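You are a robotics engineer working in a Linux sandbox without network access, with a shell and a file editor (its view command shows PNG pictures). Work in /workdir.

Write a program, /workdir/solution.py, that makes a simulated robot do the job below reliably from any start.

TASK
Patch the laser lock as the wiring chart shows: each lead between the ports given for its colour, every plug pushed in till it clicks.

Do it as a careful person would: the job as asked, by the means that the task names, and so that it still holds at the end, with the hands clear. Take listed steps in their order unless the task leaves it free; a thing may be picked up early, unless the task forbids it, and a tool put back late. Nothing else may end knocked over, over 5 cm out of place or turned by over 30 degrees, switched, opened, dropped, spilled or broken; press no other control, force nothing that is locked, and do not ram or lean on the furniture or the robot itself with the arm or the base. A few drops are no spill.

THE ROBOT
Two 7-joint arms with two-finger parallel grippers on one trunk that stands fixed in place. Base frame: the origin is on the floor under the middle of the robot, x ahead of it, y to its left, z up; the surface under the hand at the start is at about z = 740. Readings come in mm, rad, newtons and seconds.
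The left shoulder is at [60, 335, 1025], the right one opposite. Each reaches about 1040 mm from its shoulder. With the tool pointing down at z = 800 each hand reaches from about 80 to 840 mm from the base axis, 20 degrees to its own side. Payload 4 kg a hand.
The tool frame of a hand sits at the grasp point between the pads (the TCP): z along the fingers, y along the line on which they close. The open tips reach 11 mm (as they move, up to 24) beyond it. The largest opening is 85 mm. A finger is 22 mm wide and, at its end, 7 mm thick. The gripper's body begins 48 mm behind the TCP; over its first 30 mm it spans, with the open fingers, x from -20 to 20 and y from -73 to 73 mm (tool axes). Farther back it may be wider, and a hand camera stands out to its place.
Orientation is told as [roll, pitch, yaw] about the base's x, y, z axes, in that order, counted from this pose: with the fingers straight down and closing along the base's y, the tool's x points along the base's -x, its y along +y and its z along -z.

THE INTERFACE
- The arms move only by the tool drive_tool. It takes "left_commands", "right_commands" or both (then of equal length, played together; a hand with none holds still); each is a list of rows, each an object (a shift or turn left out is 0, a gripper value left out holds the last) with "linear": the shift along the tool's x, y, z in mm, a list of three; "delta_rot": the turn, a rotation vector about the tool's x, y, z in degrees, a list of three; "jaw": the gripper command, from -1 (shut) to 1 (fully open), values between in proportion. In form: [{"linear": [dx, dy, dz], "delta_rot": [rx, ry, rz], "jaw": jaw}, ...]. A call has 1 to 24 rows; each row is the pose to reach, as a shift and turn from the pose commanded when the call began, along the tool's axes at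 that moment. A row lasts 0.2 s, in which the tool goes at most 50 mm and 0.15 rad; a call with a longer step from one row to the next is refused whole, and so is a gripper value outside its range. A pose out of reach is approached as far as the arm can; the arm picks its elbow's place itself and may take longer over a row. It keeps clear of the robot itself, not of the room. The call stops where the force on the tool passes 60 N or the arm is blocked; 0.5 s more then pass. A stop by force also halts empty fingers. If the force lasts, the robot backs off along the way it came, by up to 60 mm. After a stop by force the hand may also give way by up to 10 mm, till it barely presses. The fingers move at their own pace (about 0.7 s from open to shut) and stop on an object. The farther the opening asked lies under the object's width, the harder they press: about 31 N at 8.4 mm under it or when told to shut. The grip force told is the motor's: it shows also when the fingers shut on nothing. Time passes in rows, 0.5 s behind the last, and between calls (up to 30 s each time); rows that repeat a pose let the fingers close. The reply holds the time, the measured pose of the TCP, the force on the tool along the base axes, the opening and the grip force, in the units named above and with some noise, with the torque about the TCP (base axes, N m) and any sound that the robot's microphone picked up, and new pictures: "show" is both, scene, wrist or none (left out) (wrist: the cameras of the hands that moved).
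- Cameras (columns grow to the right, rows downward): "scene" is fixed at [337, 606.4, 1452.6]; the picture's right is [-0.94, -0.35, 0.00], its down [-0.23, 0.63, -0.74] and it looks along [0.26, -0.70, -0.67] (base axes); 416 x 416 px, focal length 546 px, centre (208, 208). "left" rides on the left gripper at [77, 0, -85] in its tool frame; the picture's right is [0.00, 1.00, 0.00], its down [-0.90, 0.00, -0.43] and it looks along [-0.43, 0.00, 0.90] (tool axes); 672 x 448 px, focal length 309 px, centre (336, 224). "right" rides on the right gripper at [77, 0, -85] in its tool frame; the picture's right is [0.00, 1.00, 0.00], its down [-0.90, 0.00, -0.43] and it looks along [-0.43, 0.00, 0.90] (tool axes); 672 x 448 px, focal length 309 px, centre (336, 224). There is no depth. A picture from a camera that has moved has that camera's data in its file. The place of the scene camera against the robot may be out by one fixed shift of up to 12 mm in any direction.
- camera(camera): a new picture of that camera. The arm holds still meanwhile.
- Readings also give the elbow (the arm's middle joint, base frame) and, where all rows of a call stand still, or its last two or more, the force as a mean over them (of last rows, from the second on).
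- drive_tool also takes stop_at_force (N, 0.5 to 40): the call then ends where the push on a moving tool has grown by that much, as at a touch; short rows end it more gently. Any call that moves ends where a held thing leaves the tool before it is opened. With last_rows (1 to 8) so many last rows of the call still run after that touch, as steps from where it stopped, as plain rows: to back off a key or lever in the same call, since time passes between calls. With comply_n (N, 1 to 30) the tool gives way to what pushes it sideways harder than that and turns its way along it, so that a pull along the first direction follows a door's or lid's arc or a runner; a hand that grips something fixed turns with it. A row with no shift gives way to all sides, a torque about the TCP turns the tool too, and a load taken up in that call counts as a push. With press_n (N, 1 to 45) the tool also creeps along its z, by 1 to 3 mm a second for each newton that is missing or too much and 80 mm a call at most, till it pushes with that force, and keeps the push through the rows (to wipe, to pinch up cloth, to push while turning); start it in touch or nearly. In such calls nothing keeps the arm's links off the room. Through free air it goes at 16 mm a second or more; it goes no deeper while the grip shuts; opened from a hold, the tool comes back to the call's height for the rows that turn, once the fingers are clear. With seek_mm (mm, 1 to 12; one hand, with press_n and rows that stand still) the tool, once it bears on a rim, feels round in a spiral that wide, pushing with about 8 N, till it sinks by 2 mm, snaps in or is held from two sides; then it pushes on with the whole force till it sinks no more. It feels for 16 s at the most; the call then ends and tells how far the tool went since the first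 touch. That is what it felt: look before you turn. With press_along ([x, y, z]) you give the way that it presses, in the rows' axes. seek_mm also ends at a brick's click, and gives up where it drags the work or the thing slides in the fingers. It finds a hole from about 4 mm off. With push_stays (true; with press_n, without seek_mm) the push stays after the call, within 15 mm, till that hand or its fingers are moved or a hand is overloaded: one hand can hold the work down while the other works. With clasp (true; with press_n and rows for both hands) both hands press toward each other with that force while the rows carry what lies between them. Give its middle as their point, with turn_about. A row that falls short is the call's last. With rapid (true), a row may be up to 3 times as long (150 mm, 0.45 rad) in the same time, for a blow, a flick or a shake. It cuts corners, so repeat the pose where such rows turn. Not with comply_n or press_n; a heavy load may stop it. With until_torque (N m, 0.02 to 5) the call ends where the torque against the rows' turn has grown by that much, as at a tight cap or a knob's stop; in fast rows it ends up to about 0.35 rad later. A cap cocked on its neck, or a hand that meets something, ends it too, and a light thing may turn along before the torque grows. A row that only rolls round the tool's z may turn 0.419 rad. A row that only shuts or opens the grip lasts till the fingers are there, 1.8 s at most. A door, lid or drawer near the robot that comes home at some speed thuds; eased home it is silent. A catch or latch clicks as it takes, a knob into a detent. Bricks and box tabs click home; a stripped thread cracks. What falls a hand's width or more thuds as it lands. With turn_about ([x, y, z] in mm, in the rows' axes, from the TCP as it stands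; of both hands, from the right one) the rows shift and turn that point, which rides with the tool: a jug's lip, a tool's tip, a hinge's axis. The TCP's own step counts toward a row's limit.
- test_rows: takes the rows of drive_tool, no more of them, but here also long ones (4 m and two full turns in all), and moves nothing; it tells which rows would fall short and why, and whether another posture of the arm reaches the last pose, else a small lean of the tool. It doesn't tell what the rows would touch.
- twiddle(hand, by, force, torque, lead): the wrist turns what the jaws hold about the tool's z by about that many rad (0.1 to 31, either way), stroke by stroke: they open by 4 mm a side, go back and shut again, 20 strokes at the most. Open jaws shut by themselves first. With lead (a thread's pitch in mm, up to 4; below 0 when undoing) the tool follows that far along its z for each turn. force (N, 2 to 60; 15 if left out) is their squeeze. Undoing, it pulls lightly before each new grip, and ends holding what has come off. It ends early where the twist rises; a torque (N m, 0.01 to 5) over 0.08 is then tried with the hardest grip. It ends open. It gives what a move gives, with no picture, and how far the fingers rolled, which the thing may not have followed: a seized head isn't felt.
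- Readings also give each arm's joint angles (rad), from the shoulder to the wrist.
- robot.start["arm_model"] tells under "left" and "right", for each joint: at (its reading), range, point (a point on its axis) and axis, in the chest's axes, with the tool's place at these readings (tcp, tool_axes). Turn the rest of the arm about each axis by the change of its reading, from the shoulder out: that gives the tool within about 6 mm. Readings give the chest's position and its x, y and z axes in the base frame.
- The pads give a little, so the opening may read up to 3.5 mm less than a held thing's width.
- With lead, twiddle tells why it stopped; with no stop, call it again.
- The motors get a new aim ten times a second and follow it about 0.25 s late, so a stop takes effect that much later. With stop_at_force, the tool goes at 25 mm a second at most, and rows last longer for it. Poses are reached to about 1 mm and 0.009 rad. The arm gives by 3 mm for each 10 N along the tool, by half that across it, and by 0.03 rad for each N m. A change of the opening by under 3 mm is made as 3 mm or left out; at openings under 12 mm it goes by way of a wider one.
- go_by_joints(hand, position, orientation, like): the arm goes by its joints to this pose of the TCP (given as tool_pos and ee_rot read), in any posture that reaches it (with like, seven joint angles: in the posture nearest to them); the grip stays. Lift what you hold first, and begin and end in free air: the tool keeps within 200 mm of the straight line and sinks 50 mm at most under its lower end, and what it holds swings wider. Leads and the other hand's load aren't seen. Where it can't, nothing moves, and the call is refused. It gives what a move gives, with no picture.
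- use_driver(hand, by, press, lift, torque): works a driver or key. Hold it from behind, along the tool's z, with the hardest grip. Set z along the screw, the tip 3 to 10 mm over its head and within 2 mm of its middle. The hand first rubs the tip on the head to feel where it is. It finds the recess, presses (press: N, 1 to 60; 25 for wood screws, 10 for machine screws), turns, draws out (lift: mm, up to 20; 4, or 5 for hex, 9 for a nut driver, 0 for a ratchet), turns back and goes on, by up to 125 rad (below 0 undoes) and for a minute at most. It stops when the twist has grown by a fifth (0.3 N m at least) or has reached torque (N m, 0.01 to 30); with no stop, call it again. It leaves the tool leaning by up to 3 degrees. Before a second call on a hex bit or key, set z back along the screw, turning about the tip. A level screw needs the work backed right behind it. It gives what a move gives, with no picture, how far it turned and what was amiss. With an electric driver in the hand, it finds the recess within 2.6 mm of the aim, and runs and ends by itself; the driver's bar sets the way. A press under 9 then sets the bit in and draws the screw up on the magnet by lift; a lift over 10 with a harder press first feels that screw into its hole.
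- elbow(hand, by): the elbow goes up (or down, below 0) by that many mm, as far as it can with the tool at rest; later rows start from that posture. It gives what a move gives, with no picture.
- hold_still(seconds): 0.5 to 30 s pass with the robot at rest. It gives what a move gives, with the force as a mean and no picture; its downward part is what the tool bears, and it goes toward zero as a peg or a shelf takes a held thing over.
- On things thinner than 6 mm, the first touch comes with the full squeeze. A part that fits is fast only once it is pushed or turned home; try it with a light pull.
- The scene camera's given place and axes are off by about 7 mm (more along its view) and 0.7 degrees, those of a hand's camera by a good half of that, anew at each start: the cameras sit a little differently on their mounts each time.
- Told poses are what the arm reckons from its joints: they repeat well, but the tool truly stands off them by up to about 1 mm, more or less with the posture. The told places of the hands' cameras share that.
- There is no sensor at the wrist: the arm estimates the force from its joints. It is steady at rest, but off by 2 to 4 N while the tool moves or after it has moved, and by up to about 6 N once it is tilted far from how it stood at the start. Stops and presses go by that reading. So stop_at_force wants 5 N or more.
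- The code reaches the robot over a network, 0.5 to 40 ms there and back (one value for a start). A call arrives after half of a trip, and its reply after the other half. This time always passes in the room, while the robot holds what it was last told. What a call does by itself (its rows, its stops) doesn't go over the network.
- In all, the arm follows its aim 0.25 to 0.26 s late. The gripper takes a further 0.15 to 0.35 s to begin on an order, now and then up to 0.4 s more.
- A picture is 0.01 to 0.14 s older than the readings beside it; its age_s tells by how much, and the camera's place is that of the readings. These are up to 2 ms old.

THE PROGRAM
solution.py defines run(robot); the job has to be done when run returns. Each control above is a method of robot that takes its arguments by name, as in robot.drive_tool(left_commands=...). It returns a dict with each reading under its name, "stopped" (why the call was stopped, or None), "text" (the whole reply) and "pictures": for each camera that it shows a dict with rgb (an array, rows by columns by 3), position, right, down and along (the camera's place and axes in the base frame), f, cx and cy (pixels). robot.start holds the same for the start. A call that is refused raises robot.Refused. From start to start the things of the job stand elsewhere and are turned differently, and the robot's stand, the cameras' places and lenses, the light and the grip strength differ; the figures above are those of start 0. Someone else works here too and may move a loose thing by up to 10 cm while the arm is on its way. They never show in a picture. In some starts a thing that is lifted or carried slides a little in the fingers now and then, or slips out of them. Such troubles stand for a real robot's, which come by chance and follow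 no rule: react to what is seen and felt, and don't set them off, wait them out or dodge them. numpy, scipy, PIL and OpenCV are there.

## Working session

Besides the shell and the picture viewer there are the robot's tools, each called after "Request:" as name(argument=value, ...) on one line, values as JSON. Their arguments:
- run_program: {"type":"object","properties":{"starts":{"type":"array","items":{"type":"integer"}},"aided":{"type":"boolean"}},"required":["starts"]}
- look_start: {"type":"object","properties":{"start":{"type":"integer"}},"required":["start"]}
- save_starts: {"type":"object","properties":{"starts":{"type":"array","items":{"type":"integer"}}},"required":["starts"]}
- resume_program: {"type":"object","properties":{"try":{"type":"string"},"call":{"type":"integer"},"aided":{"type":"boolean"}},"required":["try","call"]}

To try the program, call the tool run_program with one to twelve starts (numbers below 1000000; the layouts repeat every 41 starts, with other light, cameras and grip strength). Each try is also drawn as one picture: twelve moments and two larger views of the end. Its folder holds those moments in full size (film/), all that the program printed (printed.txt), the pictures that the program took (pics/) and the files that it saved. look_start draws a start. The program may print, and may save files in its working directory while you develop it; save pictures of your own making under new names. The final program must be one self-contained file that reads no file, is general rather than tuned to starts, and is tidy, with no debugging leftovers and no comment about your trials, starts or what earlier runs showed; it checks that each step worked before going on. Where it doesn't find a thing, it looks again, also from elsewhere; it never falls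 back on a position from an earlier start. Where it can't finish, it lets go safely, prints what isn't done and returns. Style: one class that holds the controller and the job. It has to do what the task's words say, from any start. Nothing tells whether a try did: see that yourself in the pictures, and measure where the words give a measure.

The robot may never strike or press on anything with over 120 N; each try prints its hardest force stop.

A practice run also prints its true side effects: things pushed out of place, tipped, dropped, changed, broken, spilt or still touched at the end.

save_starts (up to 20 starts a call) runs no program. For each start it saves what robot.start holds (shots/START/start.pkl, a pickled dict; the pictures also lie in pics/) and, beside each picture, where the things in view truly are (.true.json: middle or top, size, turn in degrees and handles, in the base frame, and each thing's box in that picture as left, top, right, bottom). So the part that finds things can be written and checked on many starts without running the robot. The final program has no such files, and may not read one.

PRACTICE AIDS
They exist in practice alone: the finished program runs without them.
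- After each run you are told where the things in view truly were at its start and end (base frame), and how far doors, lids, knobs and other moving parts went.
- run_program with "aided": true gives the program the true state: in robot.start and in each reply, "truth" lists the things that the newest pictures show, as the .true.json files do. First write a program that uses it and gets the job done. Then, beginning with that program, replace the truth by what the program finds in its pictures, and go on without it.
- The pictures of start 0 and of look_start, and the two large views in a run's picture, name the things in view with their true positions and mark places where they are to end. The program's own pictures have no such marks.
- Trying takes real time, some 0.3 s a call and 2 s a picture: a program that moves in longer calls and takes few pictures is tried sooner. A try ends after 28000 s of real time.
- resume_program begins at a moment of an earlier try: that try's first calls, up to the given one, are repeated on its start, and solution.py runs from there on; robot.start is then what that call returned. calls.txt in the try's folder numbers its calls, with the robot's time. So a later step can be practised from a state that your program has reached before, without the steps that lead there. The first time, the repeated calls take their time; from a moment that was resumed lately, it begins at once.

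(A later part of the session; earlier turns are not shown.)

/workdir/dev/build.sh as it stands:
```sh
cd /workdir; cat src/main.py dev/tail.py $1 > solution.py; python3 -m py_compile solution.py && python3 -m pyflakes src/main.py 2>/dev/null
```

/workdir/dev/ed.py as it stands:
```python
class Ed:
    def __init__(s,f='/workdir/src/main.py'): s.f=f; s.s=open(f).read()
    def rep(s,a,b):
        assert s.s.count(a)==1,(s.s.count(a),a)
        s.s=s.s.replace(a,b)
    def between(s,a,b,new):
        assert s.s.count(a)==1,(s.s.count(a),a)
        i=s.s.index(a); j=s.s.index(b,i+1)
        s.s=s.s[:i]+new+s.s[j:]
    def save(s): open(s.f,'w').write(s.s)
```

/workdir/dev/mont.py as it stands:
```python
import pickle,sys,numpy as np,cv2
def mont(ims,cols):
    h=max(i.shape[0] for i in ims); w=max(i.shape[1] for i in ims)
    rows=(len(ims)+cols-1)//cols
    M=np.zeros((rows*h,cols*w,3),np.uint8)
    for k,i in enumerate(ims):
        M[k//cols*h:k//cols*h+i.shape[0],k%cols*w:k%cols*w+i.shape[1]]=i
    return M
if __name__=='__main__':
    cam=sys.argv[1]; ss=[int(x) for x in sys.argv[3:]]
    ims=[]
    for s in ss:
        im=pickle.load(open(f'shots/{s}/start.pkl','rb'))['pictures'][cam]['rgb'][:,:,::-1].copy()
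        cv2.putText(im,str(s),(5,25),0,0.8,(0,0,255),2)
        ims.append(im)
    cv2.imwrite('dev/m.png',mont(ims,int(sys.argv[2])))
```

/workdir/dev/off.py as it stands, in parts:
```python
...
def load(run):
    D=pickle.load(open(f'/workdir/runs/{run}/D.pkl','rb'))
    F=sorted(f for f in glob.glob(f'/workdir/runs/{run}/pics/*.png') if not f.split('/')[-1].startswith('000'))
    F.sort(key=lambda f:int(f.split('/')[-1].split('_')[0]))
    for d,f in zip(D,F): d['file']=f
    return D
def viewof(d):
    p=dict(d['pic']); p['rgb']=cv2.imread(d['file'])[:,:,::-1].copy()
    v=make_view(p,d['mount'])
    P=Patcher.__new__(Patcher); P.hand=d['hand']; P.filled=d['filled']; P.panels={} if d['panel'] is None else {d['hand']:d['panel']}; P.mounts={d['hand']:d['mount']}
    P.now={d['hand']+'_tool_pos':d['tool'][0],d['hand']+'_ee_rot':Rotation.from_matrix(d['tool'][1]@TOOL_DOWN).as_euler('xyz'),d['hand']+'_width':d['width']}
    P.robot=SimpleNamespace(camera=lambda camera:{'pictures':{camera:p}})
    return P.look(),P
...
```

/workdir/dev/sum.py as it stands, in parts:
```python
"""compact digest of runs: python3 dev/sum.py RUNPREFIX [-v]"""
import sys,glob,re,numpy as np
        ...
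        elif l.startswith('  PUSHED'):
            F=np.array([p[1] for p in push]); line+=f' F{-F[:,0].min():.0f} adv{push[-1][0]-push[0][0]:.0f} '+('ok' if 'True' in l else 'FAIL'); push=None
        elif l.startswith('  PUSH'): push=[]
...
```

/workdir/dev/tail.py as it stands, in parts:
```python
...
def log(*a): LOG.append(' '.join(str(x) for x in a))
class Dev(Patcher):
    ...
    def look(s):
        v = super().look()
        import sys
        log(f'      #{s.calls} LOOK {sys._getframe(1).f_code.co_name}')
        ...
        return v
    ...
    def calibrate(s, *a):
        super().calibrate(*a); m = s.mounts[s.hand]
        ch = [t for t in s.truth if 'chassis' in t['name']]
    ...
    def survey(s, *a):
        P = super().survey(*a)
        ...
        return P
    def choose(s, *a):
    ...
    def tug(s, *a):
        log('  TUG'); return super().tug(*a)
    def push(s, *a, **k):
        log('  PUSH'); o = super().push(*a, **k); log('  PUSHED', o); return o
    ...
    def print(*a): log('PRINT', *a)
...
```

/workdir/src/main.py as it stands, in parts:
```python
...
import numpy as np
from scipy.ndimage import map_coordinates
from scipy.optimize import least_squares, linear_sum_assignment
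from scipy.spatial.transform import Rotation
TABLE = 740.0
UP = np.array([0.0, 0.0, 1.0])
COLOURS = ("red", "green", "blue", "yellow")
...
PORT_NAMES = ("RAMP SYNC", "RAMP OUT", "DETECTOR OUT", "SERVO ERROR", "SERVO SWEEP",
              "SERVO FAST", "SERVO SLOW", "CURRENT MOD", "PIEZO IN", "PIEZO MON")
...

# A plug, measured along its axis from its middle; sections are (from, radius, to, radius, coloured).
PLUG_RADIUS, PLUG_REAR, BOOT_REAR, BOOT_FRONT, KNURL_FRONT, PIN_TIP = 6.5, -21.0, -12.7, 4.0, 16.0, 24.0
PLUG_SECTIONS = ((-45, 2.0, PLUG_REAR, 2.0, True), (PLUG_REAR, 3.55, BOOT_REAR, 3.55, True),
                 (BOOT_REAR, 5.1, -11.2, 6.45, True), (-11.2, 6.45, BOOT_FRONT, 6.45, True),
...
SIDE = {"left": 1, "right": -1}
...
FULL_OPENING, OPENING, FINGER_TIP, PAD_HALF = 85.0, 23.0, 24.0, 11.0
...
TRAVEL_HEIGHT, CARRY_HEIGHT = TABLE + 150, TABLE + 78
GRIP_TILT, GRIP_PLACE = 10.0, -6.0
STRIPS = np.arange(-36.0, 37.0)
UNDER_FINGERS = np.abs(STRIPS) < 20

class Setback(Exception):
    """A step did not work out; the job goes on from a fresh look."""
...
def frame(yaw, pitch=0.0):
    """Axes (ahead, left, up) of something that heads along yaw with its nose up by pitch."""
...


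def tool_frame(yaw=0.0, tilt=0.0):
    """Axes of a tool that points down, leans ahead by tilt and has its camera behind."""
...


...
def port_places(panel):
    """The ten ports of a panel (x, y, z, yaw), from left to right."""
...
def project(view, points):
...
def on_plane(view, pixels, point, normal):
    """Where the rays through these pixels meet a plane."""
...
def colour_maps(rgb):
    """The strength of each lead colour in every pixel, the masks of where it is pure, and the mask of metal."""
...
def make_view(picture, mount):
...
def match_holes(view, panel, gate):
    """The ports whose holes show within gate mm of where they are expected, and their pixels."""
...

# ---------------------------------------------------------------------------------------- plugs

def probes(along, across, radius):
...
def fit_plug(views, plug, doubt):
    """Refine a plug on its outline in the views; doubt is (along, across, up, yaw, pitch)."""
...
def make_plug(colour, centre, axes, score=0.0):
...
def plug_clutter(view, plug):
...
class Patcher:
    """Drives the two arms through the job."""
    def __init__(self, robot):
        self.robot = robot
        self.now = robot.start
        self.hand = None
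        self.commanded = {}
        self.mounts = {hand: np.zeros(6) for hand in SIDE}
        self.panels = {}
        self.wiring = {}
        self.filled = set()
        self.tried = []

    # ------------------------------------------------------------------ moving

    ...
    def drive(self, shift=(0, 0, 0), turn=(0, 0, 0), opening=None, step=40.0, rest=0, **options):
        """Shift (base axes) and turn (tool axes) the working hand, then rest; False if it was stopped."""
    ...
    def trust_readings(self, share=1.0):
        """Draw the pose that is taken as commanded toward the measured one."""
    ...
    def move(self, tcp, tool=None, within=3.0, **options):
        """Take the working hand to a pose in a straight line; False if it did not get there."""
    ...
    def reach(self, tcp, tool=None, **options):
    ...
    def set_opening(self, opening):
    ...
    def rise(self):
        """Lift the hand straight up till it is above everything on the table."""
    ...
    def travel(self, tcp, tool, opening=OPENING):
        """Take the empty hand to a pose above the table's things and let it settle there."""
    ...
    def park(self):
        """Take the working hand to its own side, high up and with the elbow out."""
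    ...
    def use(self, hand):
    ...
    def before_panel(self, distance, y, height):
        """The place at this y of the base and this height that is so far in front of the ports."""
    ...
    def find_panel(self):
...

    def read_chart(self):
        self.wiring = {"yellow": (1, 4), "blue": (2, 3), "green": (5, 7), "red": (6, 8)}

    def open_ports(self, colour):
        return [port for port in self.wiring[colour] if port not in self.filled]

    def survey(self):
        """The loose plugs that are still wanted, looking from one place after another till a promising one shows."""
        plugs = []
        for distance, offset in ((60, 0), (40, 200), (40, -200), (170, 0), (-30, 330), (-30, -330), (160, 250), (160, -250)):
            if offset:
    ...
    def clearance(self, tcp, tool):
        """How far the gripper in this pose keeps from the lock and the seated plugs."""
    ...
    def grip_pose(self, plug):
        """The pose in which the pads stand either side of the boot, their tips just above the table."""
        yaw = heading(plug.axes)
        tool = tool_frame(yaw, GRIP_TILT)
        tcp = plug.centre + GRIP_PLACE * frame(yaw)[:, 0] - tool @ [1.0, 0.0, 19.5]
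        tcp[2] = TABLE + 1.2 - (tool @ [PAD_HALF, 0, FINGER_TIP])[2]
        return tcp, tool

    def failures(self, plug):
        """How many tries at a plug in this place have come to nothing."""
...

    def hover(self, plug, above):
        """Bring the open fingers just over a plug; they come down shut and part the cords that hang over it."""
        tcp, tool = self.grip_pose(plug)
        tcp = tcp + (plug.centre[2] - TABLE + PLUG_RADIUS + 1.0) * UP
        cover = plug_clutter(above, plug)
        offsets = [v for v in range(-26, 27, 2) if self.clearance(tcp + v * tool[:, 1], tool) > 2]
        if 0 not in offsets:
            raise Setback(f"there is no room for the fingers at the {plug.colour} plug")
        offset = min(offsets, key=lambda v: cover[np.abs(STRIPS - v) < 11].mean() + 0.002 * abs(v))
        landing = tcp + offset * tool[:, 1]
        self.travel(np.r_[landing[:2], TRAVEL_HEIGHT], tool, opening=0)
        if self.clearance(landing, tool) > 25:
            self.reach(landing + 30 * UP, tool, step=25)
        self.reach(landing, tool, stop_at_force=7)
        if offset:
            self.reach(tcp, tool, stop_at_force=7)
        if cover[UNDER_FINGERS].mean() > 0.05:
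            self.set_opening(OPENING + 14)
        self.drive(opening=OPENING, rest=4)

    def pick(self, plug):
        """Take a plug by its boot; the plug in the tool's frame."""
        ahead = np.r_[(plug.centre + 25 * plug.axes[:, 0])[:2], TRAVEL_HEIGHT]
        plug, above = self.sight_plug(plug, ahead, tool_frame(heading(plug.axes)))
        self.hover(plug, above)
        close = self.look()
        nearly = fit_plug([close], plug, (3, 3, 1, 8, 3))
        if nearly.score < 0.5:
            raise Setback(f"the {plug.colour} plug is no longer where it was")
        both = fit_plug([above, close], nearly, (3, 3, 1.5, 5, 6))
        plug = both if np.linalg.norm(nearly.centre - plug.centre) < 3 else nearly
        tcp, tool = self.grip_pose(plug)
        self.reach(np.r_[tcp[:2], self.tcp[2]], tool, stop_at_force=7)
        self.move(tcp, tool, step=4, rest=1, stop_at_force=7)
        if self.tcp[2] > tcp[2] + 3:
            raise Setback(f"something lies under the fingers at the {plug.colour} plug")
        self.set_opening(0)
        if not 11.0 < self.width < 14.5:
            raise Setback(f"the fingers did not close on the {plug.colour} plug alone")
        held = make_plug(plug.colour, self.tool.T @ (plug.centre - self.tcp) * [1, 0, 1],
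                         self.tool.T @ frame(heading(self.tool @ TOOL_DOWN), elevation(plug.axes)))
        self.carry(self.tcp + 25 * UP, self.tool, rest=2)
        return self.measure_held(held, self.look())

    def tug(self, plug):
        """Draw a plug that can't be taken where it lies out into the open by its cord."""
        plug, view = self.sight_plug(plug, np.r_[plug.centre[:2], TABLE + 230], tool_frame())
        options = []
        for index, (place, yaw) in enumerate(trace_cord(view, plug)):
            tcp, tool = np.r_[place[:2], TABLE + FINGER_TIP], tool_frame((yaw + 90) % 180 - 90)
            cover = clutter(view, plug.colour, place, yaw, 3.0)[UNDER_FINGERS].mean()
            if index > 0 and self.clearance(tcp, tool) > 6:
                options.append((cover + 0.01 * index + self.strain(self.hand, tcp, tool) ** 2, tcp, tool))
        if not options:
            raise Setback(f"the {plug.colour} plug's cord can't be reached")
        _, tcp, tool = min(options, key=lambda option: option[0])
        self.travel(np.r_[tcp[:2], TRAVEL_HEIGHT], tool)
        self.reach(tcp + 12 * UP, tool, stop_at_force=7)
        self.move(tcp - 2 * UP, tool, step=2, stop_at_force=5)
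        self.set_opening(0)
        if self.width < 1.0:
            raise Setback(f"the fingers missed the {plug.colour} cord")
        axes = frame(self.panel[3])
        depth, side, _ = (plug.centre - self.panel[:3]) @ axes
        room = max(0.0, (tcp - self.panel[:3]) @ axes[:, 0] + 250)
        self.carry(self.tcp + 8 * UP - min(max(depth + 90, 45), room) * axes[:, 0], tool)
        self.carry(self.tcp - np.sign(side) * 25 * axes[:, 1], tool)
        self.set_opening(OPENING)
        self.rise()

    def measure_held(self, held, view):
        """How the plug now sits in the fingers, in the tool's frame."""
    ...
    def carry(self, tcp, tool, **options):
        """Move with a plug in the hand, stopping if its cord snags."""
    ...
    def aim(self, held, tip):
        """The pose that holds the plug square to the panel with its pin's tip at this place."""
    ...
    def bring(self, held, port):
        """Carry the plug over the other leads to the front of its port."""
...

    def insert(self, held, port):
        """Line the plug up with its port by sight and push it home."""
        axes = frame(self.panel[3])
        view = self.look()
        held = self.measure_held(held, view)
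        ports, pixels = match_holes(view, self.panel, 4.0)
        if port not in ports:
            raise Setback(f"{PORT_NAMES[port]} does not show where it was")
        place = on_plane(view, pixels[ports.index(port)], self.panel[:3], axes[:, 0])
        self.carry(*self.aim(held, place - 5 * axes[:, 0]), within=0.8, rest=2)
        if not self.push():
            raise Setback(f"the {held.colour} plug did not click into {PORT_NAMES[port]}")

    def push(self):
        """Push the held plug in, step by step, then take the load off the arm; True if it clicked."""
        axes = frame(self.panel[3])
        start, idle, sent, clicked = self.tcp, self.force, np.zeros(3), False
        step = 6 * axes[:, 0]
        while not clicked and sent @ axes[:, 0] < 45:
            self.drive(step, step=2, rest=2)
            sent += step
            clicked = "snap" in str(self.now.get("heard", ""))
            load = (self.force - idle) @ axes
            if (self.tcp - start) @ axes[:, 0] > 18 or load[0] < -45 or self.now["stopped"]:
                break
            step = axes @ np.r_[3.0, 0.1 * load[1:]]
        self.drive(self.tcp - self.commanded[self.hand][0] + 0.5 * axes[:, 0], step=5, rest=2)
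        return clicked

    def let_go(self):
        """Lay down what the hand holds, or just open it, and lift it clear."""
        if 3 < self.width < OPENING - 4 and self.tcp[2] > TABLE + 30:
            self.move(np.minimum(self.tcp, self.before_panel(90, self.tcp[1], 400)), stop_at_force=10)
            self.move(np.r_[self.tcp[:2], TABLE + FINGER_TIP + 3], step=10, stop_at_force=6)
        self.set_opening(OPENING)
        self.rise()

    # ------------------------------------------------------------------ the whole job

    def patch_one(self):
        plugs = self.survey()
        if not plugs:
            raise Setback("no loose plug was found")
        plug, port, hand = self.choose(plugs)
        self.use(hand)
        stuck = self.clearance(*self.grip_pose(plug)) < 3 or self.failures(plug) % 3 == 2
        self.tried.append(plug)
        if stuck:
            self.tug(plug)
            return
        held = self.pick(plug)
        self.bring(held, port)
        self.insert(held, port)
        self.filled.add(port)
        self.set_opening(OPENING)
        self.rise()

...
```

View /tmp/a.png

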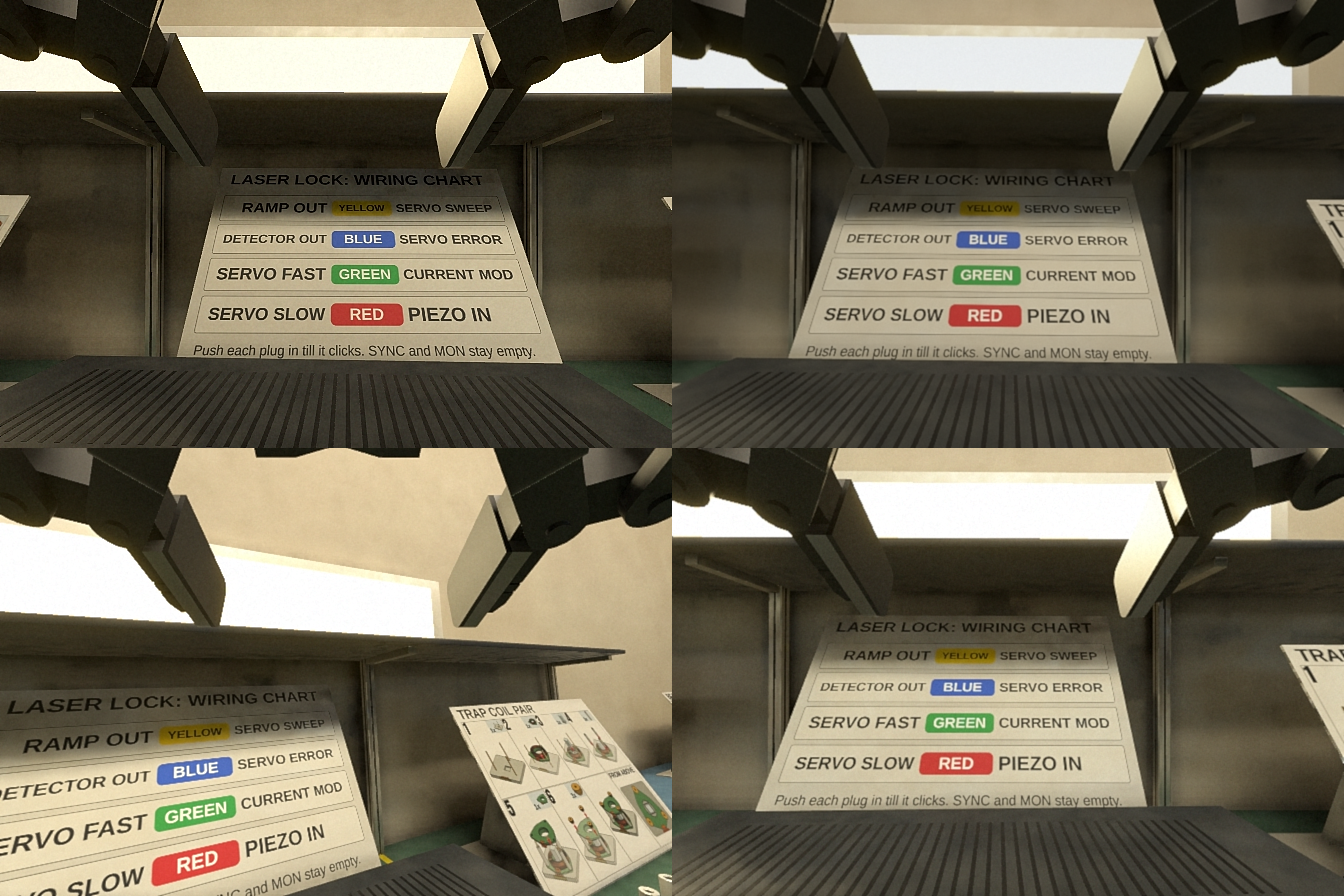

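```bash
cd /workdir; python3 - <<'E'
import sys; sys.path.insert(0,'dev')
from ed import Ed
e=Ed()
e.rep('''from scipy.ndimage import map_coordinates
''','''from PIL import Image, ImageDraw, ImageFont
from scipy.ndimage import map_coordinates
''')
e.rep('''
# A plug, measured''','''
# The chart leans back behind the lock; it is looked for in a plane so far behind the ports and so high.
CHART_DISTANCE, CHART_HEIGHT, CHART_LEAN = 270.0, 158.0, 28.0

# A plug, measured''')
e.rep('''# ---------------------------------------------------------------------------------------- plugs
''','''# ---------------------------------------------------------------------------------------- chart

def word_shape(ink):
    """A line of lettering cut to its extent and brought to one size, as a unit vector; None if it is blank."""
    columns = np.flatnonzero(ink.max(0) > 0.5)
    if len(columns) < 20:
        return None
    ink = ink[:, columns[0]:columns[-1] + 1]
    rows = np.flatnonzero(ink.mean(1) > 0.4 * ink.mean(1).max())
    shape = cv2.GaussianBlur(cv2.resize(ink[rows[0]:rows[-1] + 1], (160, 16), interpolation=cv2.INTER_AREA), (0, 0), 1.2)
    shape = (shape - shape.mean(1, keepdims=True)).ravel()
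    return shape / (np.linalg.norm(shape) + 1e-9)


def printed_shape(name):
    image = Image.new("L", (700, 90))
    ImageDraw.Draw(image).text((10, 5), name, 255, ImageFont.load_default(60), stroke_width=1.5)
    return word_shape(np.asarray(image, np.float32) / 255)


def flat_chart(view, panel):
    """The picture of the chart's plane as seen square on, one pixel to the mm."""
    middle = np.r_[panel[:2], TABLE + CHART_HEIGHT] + CHART_DISTANCE * frame(panel[3])[:, 0]
    _, left, up = frame(panel[3], -CHART_LEAN).T
    across, down = np.meshgrid(np.arange(-450.0, 450.0), np.arange(-220.0, 180.0))
    pixels = project(view, middle - across[..., None] * left - down[..., None] * up)
    return cv2.remap(view.rgb, pixels.astype(np.float32), None, cv2.INTER_CUBIC)


def find_tag(mask):
    """The middle, size and slant of the largest lying rectangle in a colour's mask, or None."""
    solid = cv2.morphologyEx(mask, cv2.MORPH_CLOSE, np.ones((9, 9))).astype(np.uint8)
    tags = []
    for outline in cv2.findContours(solid, cv2.RETR_EXTERNAL, cv2.CHAIN_APPROX_NONE)[0]:
        middle, (w, h), slant = cv2.minAreaRect(outline)
        if w < h:
            w, h, slant = h, w, slant - 90
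        slant = (slant + 90) % 180 - 90
        if 55 < w < 130 and 20 < h < 55 and abs(slant) < 15 and cv2.contourArea(outline) > 0.7 * w * h:
            tags.append((middle, w, h, slant))
    return max(tags, key=lambda tag: tag[1] * tag[2], default=None)


def names_beside(flat, tag):
    """The shapes of the names to the left and to the right of a tag."""
    middle, w, h, slant = tag
    grey = cv2.cvtColor(flat, cv2.COLOR_RGB2GRAY).astype(np.float32)
    level = cv2.warpAffine(grey, cv2.getRotationMatrix2D(middle, slant, 1), grey.shape[::-1])
    shapes = []
    for side in (-1, 1):
        strip = cv2.getRectSubPix(level, (int(2 * w), int(1.1 * h)), (middle[0] + side * (1.5 * w + 3), middle[1]))
        paper = cv2.morphologyEx(strip, cv2.MORPH_CLOSE, np.ones((1, 17)))
        ink = (1 - strip / np.maximum(paper, 1))[:, ::side]
        ink = np.clip(ink / max(np.percentile(ink[:, :int(w)], 95), 0.1), 0, 1)
        # A name is centred on its tag; the ruled lines round it run on above and below.
        ink[:, np.minimum(ink[:2].mean(0), ink[-2:].mean(0)) > 0.15] = 0
        marks = np.r_[0, np.flatnonzero(ink.max(0) > 0.5), 10 ** 6]
        end = marks[np.argmax(np.diff(marks) > 0.45 * h)] + 1
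        shapes.append(word_shape(ink[:, :end][:, ::side]))
    return shapes


def read_wiring(view, panel):
    """The two ports that the chart names for each colour, or None if it can't be read with certainty."""
    flat = flat_chart(view, panel)
    masks = colour_maps(flat)[1]
    tags = [find_tag(masks[colour]) for colour in COLOURS]
    shapes = [shape for tag in tags for shape in (names_beside(flat, tag) if tag else [None])]
    if any(shape is None for shape in shapes):
        return None
    scores = np.array(shapes) @ np.array([printed_shape(name) for name in PORT_NAMES]).T
    names, ports = linear_sum_assignment(scores, maximize=True)
    if scores[names, ports].min() < 0.35 or np.any(scores.argmax(1) != ports):
        return None
    return dict(zip(COLOURS, ports.reshape(-1, 2).tolist()))


# ---------------------------------------------------------------------------------------- plugs
''')
e.save()
E
cat > dev/t8.py <<'E'
import sys
from off import *
np.set_printoptions(precision=2)
T=np.array([printed_shape(n) for n in PORT_NAMES]); want=[6,8,5,7,2,3,1,4]; ims=[]
def views():
  if len(sys.argv)==1:
    for f in sorted(glob.glob('/workdir/runs/008_start*/D.pkl')):
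        D=pickle.load(open(f,'rb')); d=[d for d in D if d['tag']=='chart'][0]
        ch=[t for x in D for t in x['truth'] if 'chassis' in t['name']][0]; yaw=ch['yaw']+90
        yield f.split('/')[-2],make_view(d['pic'],np.zeros(6)),np.r_[np.array(ch['centre'][:2])-66*frame(yaw)[:2,0],782,yaw]
  for a in sys.argv[1:]:
    for r in sorted(glob.glob(f'/workdir/runs/{a}*')):
        for d in load(r.split('/')[-1]):
            if d['tag']=='read_chart': yield r.split('/')[-1],viewof(d)[0],d['panel']
for name,v,panel in views():
    flat=flat_chart(v,panel); masks=colour_maps(flat)[1]; tags=[find_tag(masks[c]) for c in COLOURS]
    if not all(tags): print(name,'tags',[t is not None for t in tags]); cv2.imwrite('/tmp/b.png',flat[...,::-1]); continue
    S=[s for t in tags for s in names_beside(flat,t)]
    if any(s is None for s in S): print(name,'blank'); continue
    sc=np.array(S)@T.T; good=sc[range(8),want].copy(); sc[range(8),want]=-1
    print(name,good,'margin',(good-sc.max(1)).min().round(2),read_wiring(v,panel) is not None)
    ims.append(np.hstack([s.reshape(16,160) for s in S]))
ims.append(np.hstack([s.reshape(16,160) for s in T[want]]))
cv2.imwrite('/tmp/a.png',np.clip(128-np.vstack(ims)*3000,0,255).astype(np.uint8))
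E
cd dev; python3 t8.py
```

```text
008_start12 [0.64 0.93 0.71 0.73 0.6  0.85 0.34 0.82] margin 0.17 False
008_start16 [0.46 0.94 0.73 0.77 0.74 0.82 0.55 0.83] margin 0.19 True
008_start19 [0.56 0.86 0.81 0.68 0.84 0.85 0.67 0.87] margin 0.28 True
008_start2 [ 0.65  0.84  0.75 -0.04  0.75  0.86  0.44  0.83] margin -0.26 False
008_start23 [0.09 0.87 0.04 0.69 0.26 0.88 0.67 0.83] margin -0.1 False
008_start27 [0.47 0.91 0.7  0.65 0.75 0.86 0.58 0.81] margin 0.23 True
008_start3 [0.7  0.92 0.59 0.75 0.54 0.88 0.47 0.86] margin 0.27 True
008_start30 [0.71 0.89 0.87 0.8  0.32 0.84 0.58 0.85] margin 0.11 False
008_start31 [ 0.72  0.89  0.87 -0.03  0.35  0.73  0.56  0.71] margin -0.26 False
008_start4 [0.56 0.78 0.77 0.74 0.69 0.9  0.65 0.81] margin 0.25 True
008_start7 [0.5  0.93 0.6  0.56 0.61 0.86 0.56 0.76] margin 0.27 True
008_start8 [ 0.63  0.9   0.49  0.68  0.22  0.85 -0.09  0.74] margin -0.23 False
```

View /tmp/a.png

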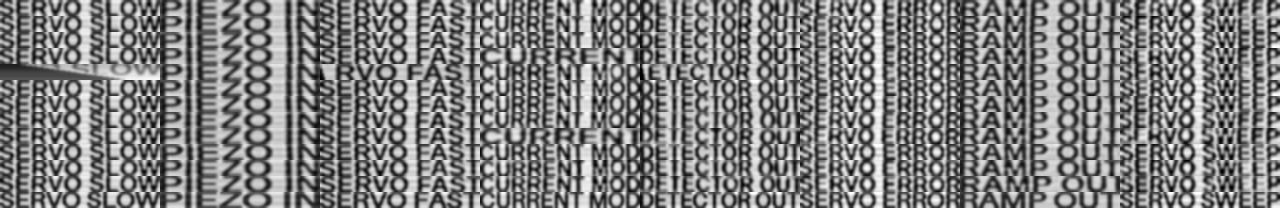

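```bash
cd /workdir; python3 - <<'E'
import sys; sys.path.insert(0,'dev')
from ed import Ed
e=Ed()
e.between('def word_shape(','def flat_chart(','''def lettering(name):
    """A picture of a name in bold capitals, dark on light, with a margin."""
    image = Image.new("L", (700, 120))
    ImageDraw.Draw(image).text((30, 20), name, 255, ImageFont.load_default(60), stroke_width=1.5)
    left, top, right, bottom = image.getbbox()
    return 1 - np.asarray(image.crop((left - 10, top - 8, right + 10, bottom + 8)), np.float32) / 255


''')
e.between('def names_beside(','# ------------','''def name_scores(flat, tag, side):
    """How well each port's name matches what stands to the left (-1) or right (1) of a tag."""
    middle, w, h, slant = tag
    grey = cv2.cvtColor(flat, cv2.COLOR_RGB2GRAY).astype(np.float32)
    level = cv2.warpAffine(grey, cv2.getRotationMatrix2D(middle, slant, 1), grey.shape[::-1])
    strip = cv2.getRectSubPix(level, (200, 36), (middle[0] + side * (w / 2 + 100), middle[1]))
    strip = (strip / np.maximum(cv2.morphologyEx(strip, cv2.MORPH_CLOSE, np.ones((1, 17))), 1))[:, ::side].copy()
    scores = []
    for name in PORT_NAMES:
        word, fits = lettering(name)[:, ::side], [0.0]
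        for width in range(90, 186, 2):
            height = round(width * word.shape[0] / word.shape[1])
            if 15 < height < 34:
                template = cv2.GaussianBlur(cv2.resize(word, (width, height), interpolation=cv2.INTER_AREA), (0, 0), 0.8)
                fits.append(cv2.matchTemplate(strip[:, :width + 14], template, cv2.TM_CCOEFF_NORMED).max())
        scores.append(max(fits))
    return scores


def read_wiring(view, panel):
    """The two ports that the chart names for each colour, or None if it can't be read with certainty."""
    flat = flat_chart(view, panel)
    masks = colour_maps(flat)[1]
    tags = [find_tag(masks[colour]) for colour in COLOURS]
    if not all(tags):
        return None
    scores = np.array([name_scores(flat, tag, side) for tag in tags for side in (-1, 1)])
    ports = scores.argmax(1)
    second, best = np.sort(scores)[:, -2:].T
    if best.min() < 0.6 or (best - second).min() < 0.03 or len(set(ports)) < len(ports):
        return None
    return dict(zip(COLOURS, ports.reshape(-1, 2).tolist()))


''')
e.rep(', linear_sum_assignment','')
e.save()
e=Ed('dev/t8.py')
e.rep("T=np.array([printed_shape(n) for n in PORT_NAMES]); ","")
e.between("    S=[s for t","good=sc","    sc=np.array([name_scores(flat,t,s) for t in tags for s in (-1,1)]); ")
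e.s=e.s[:e.s.index("    ims.append(np.hstack([s.re")]
e.rep("(good-sc.max(1)).min().round(2)","(good-sc.max(1)), np.round(tags[3][1:3])")
e.save()
E
cd dev; time python3 t8.py
```

```text
008_start12 [0.79 0.8  0.82 0.75 0.81 0.78 0.81 0.8 ] margin [0.18 0.24 0.32 0.25 0.21 0.12 0.36 0.19] [87. 25.] True
008_start16 [0.79 0.79 0.76 0.7  0.75 0.76 0.8  0.75] margin [0.19 0.25 0.28 0.21 0.18 0.12 0.36 0.19] [89. 25.] True
008_start19 [0.73 0.8  0.76 0.74 0.76 0.8  0.8  0.78] margin [0.12 0.26 0.29 0.27 0.2  0.14 0.35 0.17] [89. 26.] True
008_start2 [0.73 0.78 0.79 0.74 0.74 0.78 0.78 0.78] margin [0.15 0.24 0.32 0.23 0.16 0.13 0.33 0.19] [89. 26.] True
008_start23 [0.24 0.81 0.45 0.74 0.47 0.8  0.78 0.77] margin [ 0.04  0.26  0.01  0.25 -0.09  0.11  0.33  0.15] [88. 26.] False
008_start27 [0.72 0.77 0.78 0.73 0.76 0.72 0.79 0.75] margin [0.15 0.24 0.31 0.26 0.22 0.08 0.33 0.18] [86. 26.] True
008_start3 [0.74 0.77 0.8  0.74 0.74 0.77 0.77 0.82] margin [0.17 0.23 0.33 0.24 0.16 0.13 0.31 0.19] [88. 24.] True
008_start30 [0.79 0.8  0.8  0.76 0.76 0.75 0.8  0.78] margin [0.22 0.25 0.31 0.25 0.17 0.1  0.32 0.16] [88. 26.] True
008_start31 [0.8  0.82 0.81 0.77 0.76 0.77 0.8  0.73] margin [0.2  0.26 0.32 0.27 0.18 0.12 0.32 0.18] [89. 25.] True
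008_start4 [0.69 0.75 0.8  0.71 0.71 0.77 0.77 0.72] margin [0.11 0.23 0.34 0.22 0.13 0.1  0.32 0.1 ] [88. 26.] True
008_start7 [0.75 0.81 0.79 0.73 0.73 0.79 0.77 0.72] margin [0.16 0.27 0.29 0.2  0.14 0.1  0.31 0.13] [88. 25.] True
008_start8 [0.73 0.78 0.8  0.75 0.76 0.76 0.76 0.75] margin [0.15 0.25 0.3  0.24 0.2  0.09 0.3  0.11] [88. 26.] True
real	0m44.158s
user	0m42.961s
sys	0m0.542s
```

```bash
cd /workdir; python3 - <<'E'
import sys; sys.path.insert(0,'dev')
from ed import Ed
e=Ed()
e.rep('best.min() < 0.6 ','best.min() < 0.55 ')
e.rep('''PLUG_RADIUS, PLUG_REAR, BOOT_REAR, BOOT_FRONT, KNURL_FRONT, PIN_TIP = 6.5, -21.0, -12.7, 4.0, 16.0, 24.0
''','''PLUG_RADIUS, PLUG_REAR, BOOT_REAR, BOOT_FRONT, KNURL_FRONT, PIN_TIP = 6.5, -21.0, -12.7, 4.0, 16.0, 24.0
''')
e.between('    def read_chart(','    def open_ports(','''    def read_chart(self):
        for distance, offset, height in ((30, 0, 260), (0, 60, 240), (0, -60, 240), (70, 0, 230), (-40, 0, 270)):
            place = self.before_panel(distance, np.clip(self.panel[1] + offset, -90, 90), height)
            self.move(place, tool_frame(0, 65), opening=FULL_OPENING, rest=3)
            self.wiring = read_wiring(self.look(), self.panel)
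            if self.wiring:
                return
        raise Setback("the wiring chart could not be read")

''')
e.rep('tcp[2] = TABLE + 1.2 - ','tcp[2] = TABLE + 0.6 - ')
e.between('    def hover(','    def pick(','''    def hover(self, plug, above):
        """Bring the open fingers just over a plug; they come down shut and part the cords that hang over it."""
        tcp, tool = self.grip_pose(plug)
        tcp = tcp + (plug.centre[2] - TABLE + PLUG_RADIUS + 1.5) * UP
        cover = plug_clutter(above, plug)
        offsets = [v for v in range(-26, 27, 2) if self.clearance(tcp + v * tool[:, 1], tool) > 2]
        if 0 not in offsets:
            raise Setback(f"there is no room for the fingers at the {plug.colour} plug")
        offset = min(offsets, key=lambda v: cover[np.abs(STRIPS - v) < 11].mean() + 0.002 * abs(v))
        landing = tcp + (offset * tool[:, 1] if offset else 4 * UP)
        self.travel(np.r_[landing[:2], TRAVEL_HEIGHT], tool, opening=0)
        if self.clearance(landing, tool) > 25:
            self.reach(landing + 30 * UP, tool, step=25)
        if not self.move(landing, tool, stop_at_force=7):
            if self.tcp[2] > landing[2] + 10:
                raise Setback(f"something is in the way over the {plug.colour} plug")
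            self.drive(3 * UP)
        if offset:
            self.reach(np.r_[tcp[:2], self.tcp[2]], tool, stop_at_force=7)
        if cover[UNDER_FINGERS].mean() > 0.05:
            self.set_opening(OPENING + 14)
        self.drive(opening=OPENING, rest=3)

''')
e.rep('''        self.reach(np.r_[tcp[:2], self.tcp[2]], tool, stop_at_force=7)
        self.move(tcp, tool, step=4, rest=1, stop_at_force=7)
        if self.tcp[2] > tcp[2] + 3:''','''        if np.linalg.norm((tcp - self.tcp)[:2]) > 2:
            self.reach(np.r_[tcp[:2], self.tcp[2]], tool, stop_at_force=7)
        self.move(tcp, tool, step=4, rest=1, stop_at_force=7)
        if self.tcp[2] > tcp[2] + 4.5:''')
e.between('    def insert(','    def patch_one(','''    def insert(self, held, port):
        """Line the plug up with its port by sight and push it in; True if it clicked."""
        axes = frame(self.panel[3])
        view = self.look()
        held = self.measure_held(held, view)
        ports, pixels = match_holes(view, self.panel, 4.0)
        place = port_places(self.panel)[port]
        if port in ports:
            place = on_plane(view, pixels[ports.index(port)], place, axes[:, 0])
        for left, up in ((0, 0), (0, 2.5), (0, -2.5), (2.5, 0), (-2.5, 0), (0, 5), (0, -5)):
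            tcp, tool = self.aim(held, place + axes @ [-5, left, up])
            if self.clearance(tcp + 13 * axes[:, 0], tool) < 0.5:
                raise Setback(f"the {held.colour} plug sits badly in the fingers")
            self.carry(tcp, tool, within=0.8, rest=2)
            outcome = self.push(feel_rim=True)
            if outcome != "rim":
                return outcome == "click"
        raise Setback(f"the {held.colour} plug did not find its way into {PORT_NAMES[port]}")

    def push(self, feel_rim):
        """Push toward the panel, step by step, then take the load off the arm.

        Tells "click", "rim" if the pin stands on the port's rim and gives no way, or else "short".
        """
        axes = frame(self.panel[3])
        start, idle, step, touch, outcome = self.tcp, self.force, 6 * axes[:, 0], None, "short"
        for _ in range(16):
            went_on = self.drive(step, step=2, rest=2)
            depth, (load, *sideways) = (self.tcp - start) @ axes[:, 0], (idle - self.force) @ axes
            if touch is None and load > 4:
                touch = depth, load
            if "snap" in str(self.now.get("heard", "")):
                outcome = "click"
            elif feel_rim and touch and load > touch[1] + 10 and depth - touch[0] < 0.06 * (load - touch[1]):
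                outcome = "rim"
            if outcome != "short" or depth > 18 or load > 42 or not went_on:
                break
            step = axes @ np.r_[3.0, -0.1 * np.array(sideways)]
        self.drive(self.tcp - self.commanded[self.hand][0] + 0.5 * axes[:, 0], step=5, rest=2)
        return outcome

    def press_home(self, port, gap):
        """Push a plug that stands out of its port by this gap home, with the pads behind its boot."""
        axes = frame(self.panel[3])
        tool = tool_frame(self.panel[3])
        tcp = port_places(self.panel)[port] + (BOOT_REAR - KNURL_FRONT - gap - PAD_HALF - 3) * axes[:, 0] + 15 * UP
        self.travel(np.r_[tcp[:2], TRAVEL_HEIGHT], tool)
        self.reach(tcp, tool, rest=1, stop_at_force=7)
        self.set_opening(0)
        clicked = self.width > 2 and self.push(feel_rim=False) == "click"
        self.release()
        return clicked

    def release(self):
        self.set_opening(OPENING)
        self.rise()

    def let_go(self):
        """Lay down what the hand holds, or just open it, and lift it clear."""
        if 3 < self.width < OPENING - 4 and self.tcp[2] > TABLE + 30:
            self.move(np.minimum(self.tcp, self.before_panel(100, self.tcp[1], 400)), stop_at_force=15)
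            self.move(np.r_[self.tcp[:2], TABLE + FINGER_TIP + 5], step=10, stop_at_force=6)
        self.release()

    # ------------------------------------------------------------------ the whole job

    def seat_gap(self, view, port, colour):
        """How far the plug in a port stands out from home, or None if no plug of that colour shows there."""
        axes = frame(self.panel[3])
        home = port_places(self.panel)[port] - KNURL_FRONT * axes[:, 0]
        plug = fit_plug([view], make_plug(colour, home - 2 * axes[:, 0], axes), (6, 1, 0.1, 3, 2))
        gap, aside, _ = (home - plug.centre) @ axes
        return gap if plug.score > 0.4 and abs(aside) < 4 and gap < 12 else None

    def inspect(self, ports):
        """Look whether these ports have their plugs, and press home those that stand out; True if all were right."""
        middle = port_places(self.panel)[ports, 1].mean()
        self.travel(self.before_panel(25, middle, 150), tool_frame(), opening=FULL_OPENING)
        view, all_right = self.look(), True
        holes = match_holes(view, self.panel, 3.0)[0]
        for port in ports:
            colour = next(colour for colour, pair in self.wiring.items() if port in pair)
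            gap = self.seat_gap(view, port, colour)
            if gap is None:
                if port in holes:
                    self.filled.discard(port)
            elif gap > 3 or port not in self.filled:
                all_right = False
                self.filled.discard(port)
                if self.press_home(port, gap) or gap < 2:
                    self.filled.add(port)
        return all_right and self.filled.issuperset(ports)

''')
e.s=e.s[:e.s.index('    def patch_one(')]+'''    def wired_ports(self):
        return sorted(port for pair in self.wiring.values() for port in pair)

    def inspect_all(self):
        ports = self.wired_ports()
        return all([self.inspect(ports[:4]), self.inspect(ports[4:])])

    def patch_one(self):
        """Put one more plug into its port, or else make one easier to take."""
        plugs = self.survey()
        if not plugs:
            self.inspect_all()
            return
        plug, port, hand = self.choose(plugs)
        self.use(hand)
        stuck = self.clearance(*self.grip_pose(plug)) < 3 or self.failures(plug) % 3 == 2
        self.tried.append(plug)
        if stuck:
            self.tug(plug)
            return
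        held = self.pick(plug)
        self.bring(held, port)
        if self.insert(held, port):
            self.filled.add(port)
        self.release()
        if port not in self.filled:
            self.inspect([port])

    def prepare(self):
        """Find the lock, read the chart and calibrate both hands."""
        self.use("right")
        self.panels[self.hand] = panel = self.find_panel()
        self.read_chart()
        for hand in ("right", "left"):
            self.use(hand)
            self.calibrate(panel)
        self.prepared = True

    def run(self):
        for self.hand in SIDE:
            self.trust_readings()
            self.park()
        done = False
        for _ in range(ROUNDS):
            try:
                if not self.prepared:
                    self.prepare()
                elif len(self.filled) < len(self.wired_ports()):
                    self.patch_one()
                elif done := self.inspect_all():
                    break
            except Setback as setback:
                print(f"Trying again: {setback}.")
                self.let_go()
        self.park()
        if not done:
            missing = [PORT_NAMES[port] for port in self.wired_ports() if port not in self.filled]
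            print("Not done:", "no plug is home in " + ", ".join(missing) if missing else "the patching was not confirmed")


def run(robot):
    Patcher(robot).run()
'''
e.rep('''            self.wiring = read_wiring(self.look(), self.panel)
''','''            self.wiring = read_wiring(self.look(), self.panel) or {}
''')
e.rep('''        self.tried = []
''','''        self.tried = []
        self.prepared = False
''')
e.rep('''        self.set_opening(OPENING)
        self.rise()

    def measure_held''','''        self.release()

    def measure_held''')
e.rep('''GRIP_TILT, GRIP_PLACE = 10.0, -6.0
''','''GRIP_TILT, GRIP_PLACE = 10.0, -6.0
ROUNDS = 26
''')
e.save()
e=Ed('dev/tail.py')
e.rep("    def push(s,","""    def seat_gap(s, view, port, colour):
        o = super().seat_gap(view, port, colour); log('  G' + str(port) + ':' + ('None' if o is None else f'{o:.1f}')); return o
    def press_home(s, *a):
        log('  PRESS'); return super().press_home(*a)
    def read_chart(s):
        super().read_chart(); log('  WIRING', 'ok' if s.wiring == {"yellow": [1, 4], "blue": [2, 3], "green": [5, 7], "red": [6, 8]} else s.wiring)
    def push(s,""")
e.save()
e=Ed('dev/sum.py')
e.rep("('ok' if 'True' in l else 'FAIL')","('ok' if 'click' in l else l.split()[-1].upper())")
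e.save()
E
bash dev/build.sh; python3 -c "import solution"; cd dev; cat > t9.py <<'E'
import sys
from off import *
for run in sys.argv[1:]:
  for d in load(run):
    if d['tag']!='survey': continue
    v,P=viewof(d); print(d['call'],match_holes(v,P.panel,4.0)[0],sorted(P.filled),end=' | ')
E
python3 t9.py 011_start1 011_start4
```

```text
28 [0, 1, 2, 3, 4, 5, 6, 7, 8, 9] [] | 55 [0, 2, 3, 4, 5, 6, 7, 8, 9] [1] | 82 [0, 2, 3, 5, 6, 7, 8, 9] [1, 4] | 109 [0, 2, 5, 6, 7, 8] [1, 3, 4] | 138 [0, 5, 6, 7, 8, 9] [1, 2, 3, 4] | 167 [0, 5, 7, 8, 9] [1, 2, 3, 4, 6] | 200 [0, 7, 8] [1, 2, 3, 4, 5, 6] | 231 [7, 9] [1, 2, 3, 4, 5, 6, 8] | 27 [0, 1, 2, 3, 4, 5, 6, 7, 8, 9] [] | 57 [0, 1, 2, 3, 4, 5, 6, 7, 9] [8] | 84 [0, 1, 2, 3, 4, 5, 7, 9] [6, 8] | 114 [0, 1, 2, 3, 4, 5, 9] [6, 7, 8] | 129 [0, 1, 2, 3, 4, 5, 9] [6, 7, 8] | 159 [0, 2, 3, 4, 5, 9] [1, 6, 7, 8] | 190 [0, 2, 4, 5] [1, 3, 6, 7, 8] | 217 [0, 2, 5, 9] [1, 3, 4, 6, 7, 8] | 248 [0, 5, 9] [1, 2, 3, 4, 6, 7, 8] | 250 [0, 5] [1, 2, 3, 4, 6, 7, 8] | 253 [5, 9] [1, 2, 3, 4, 6, 7, 8] | 265 [0, 5, 9] [1, 2, 3, 4, 6, 7, 8] | 
```

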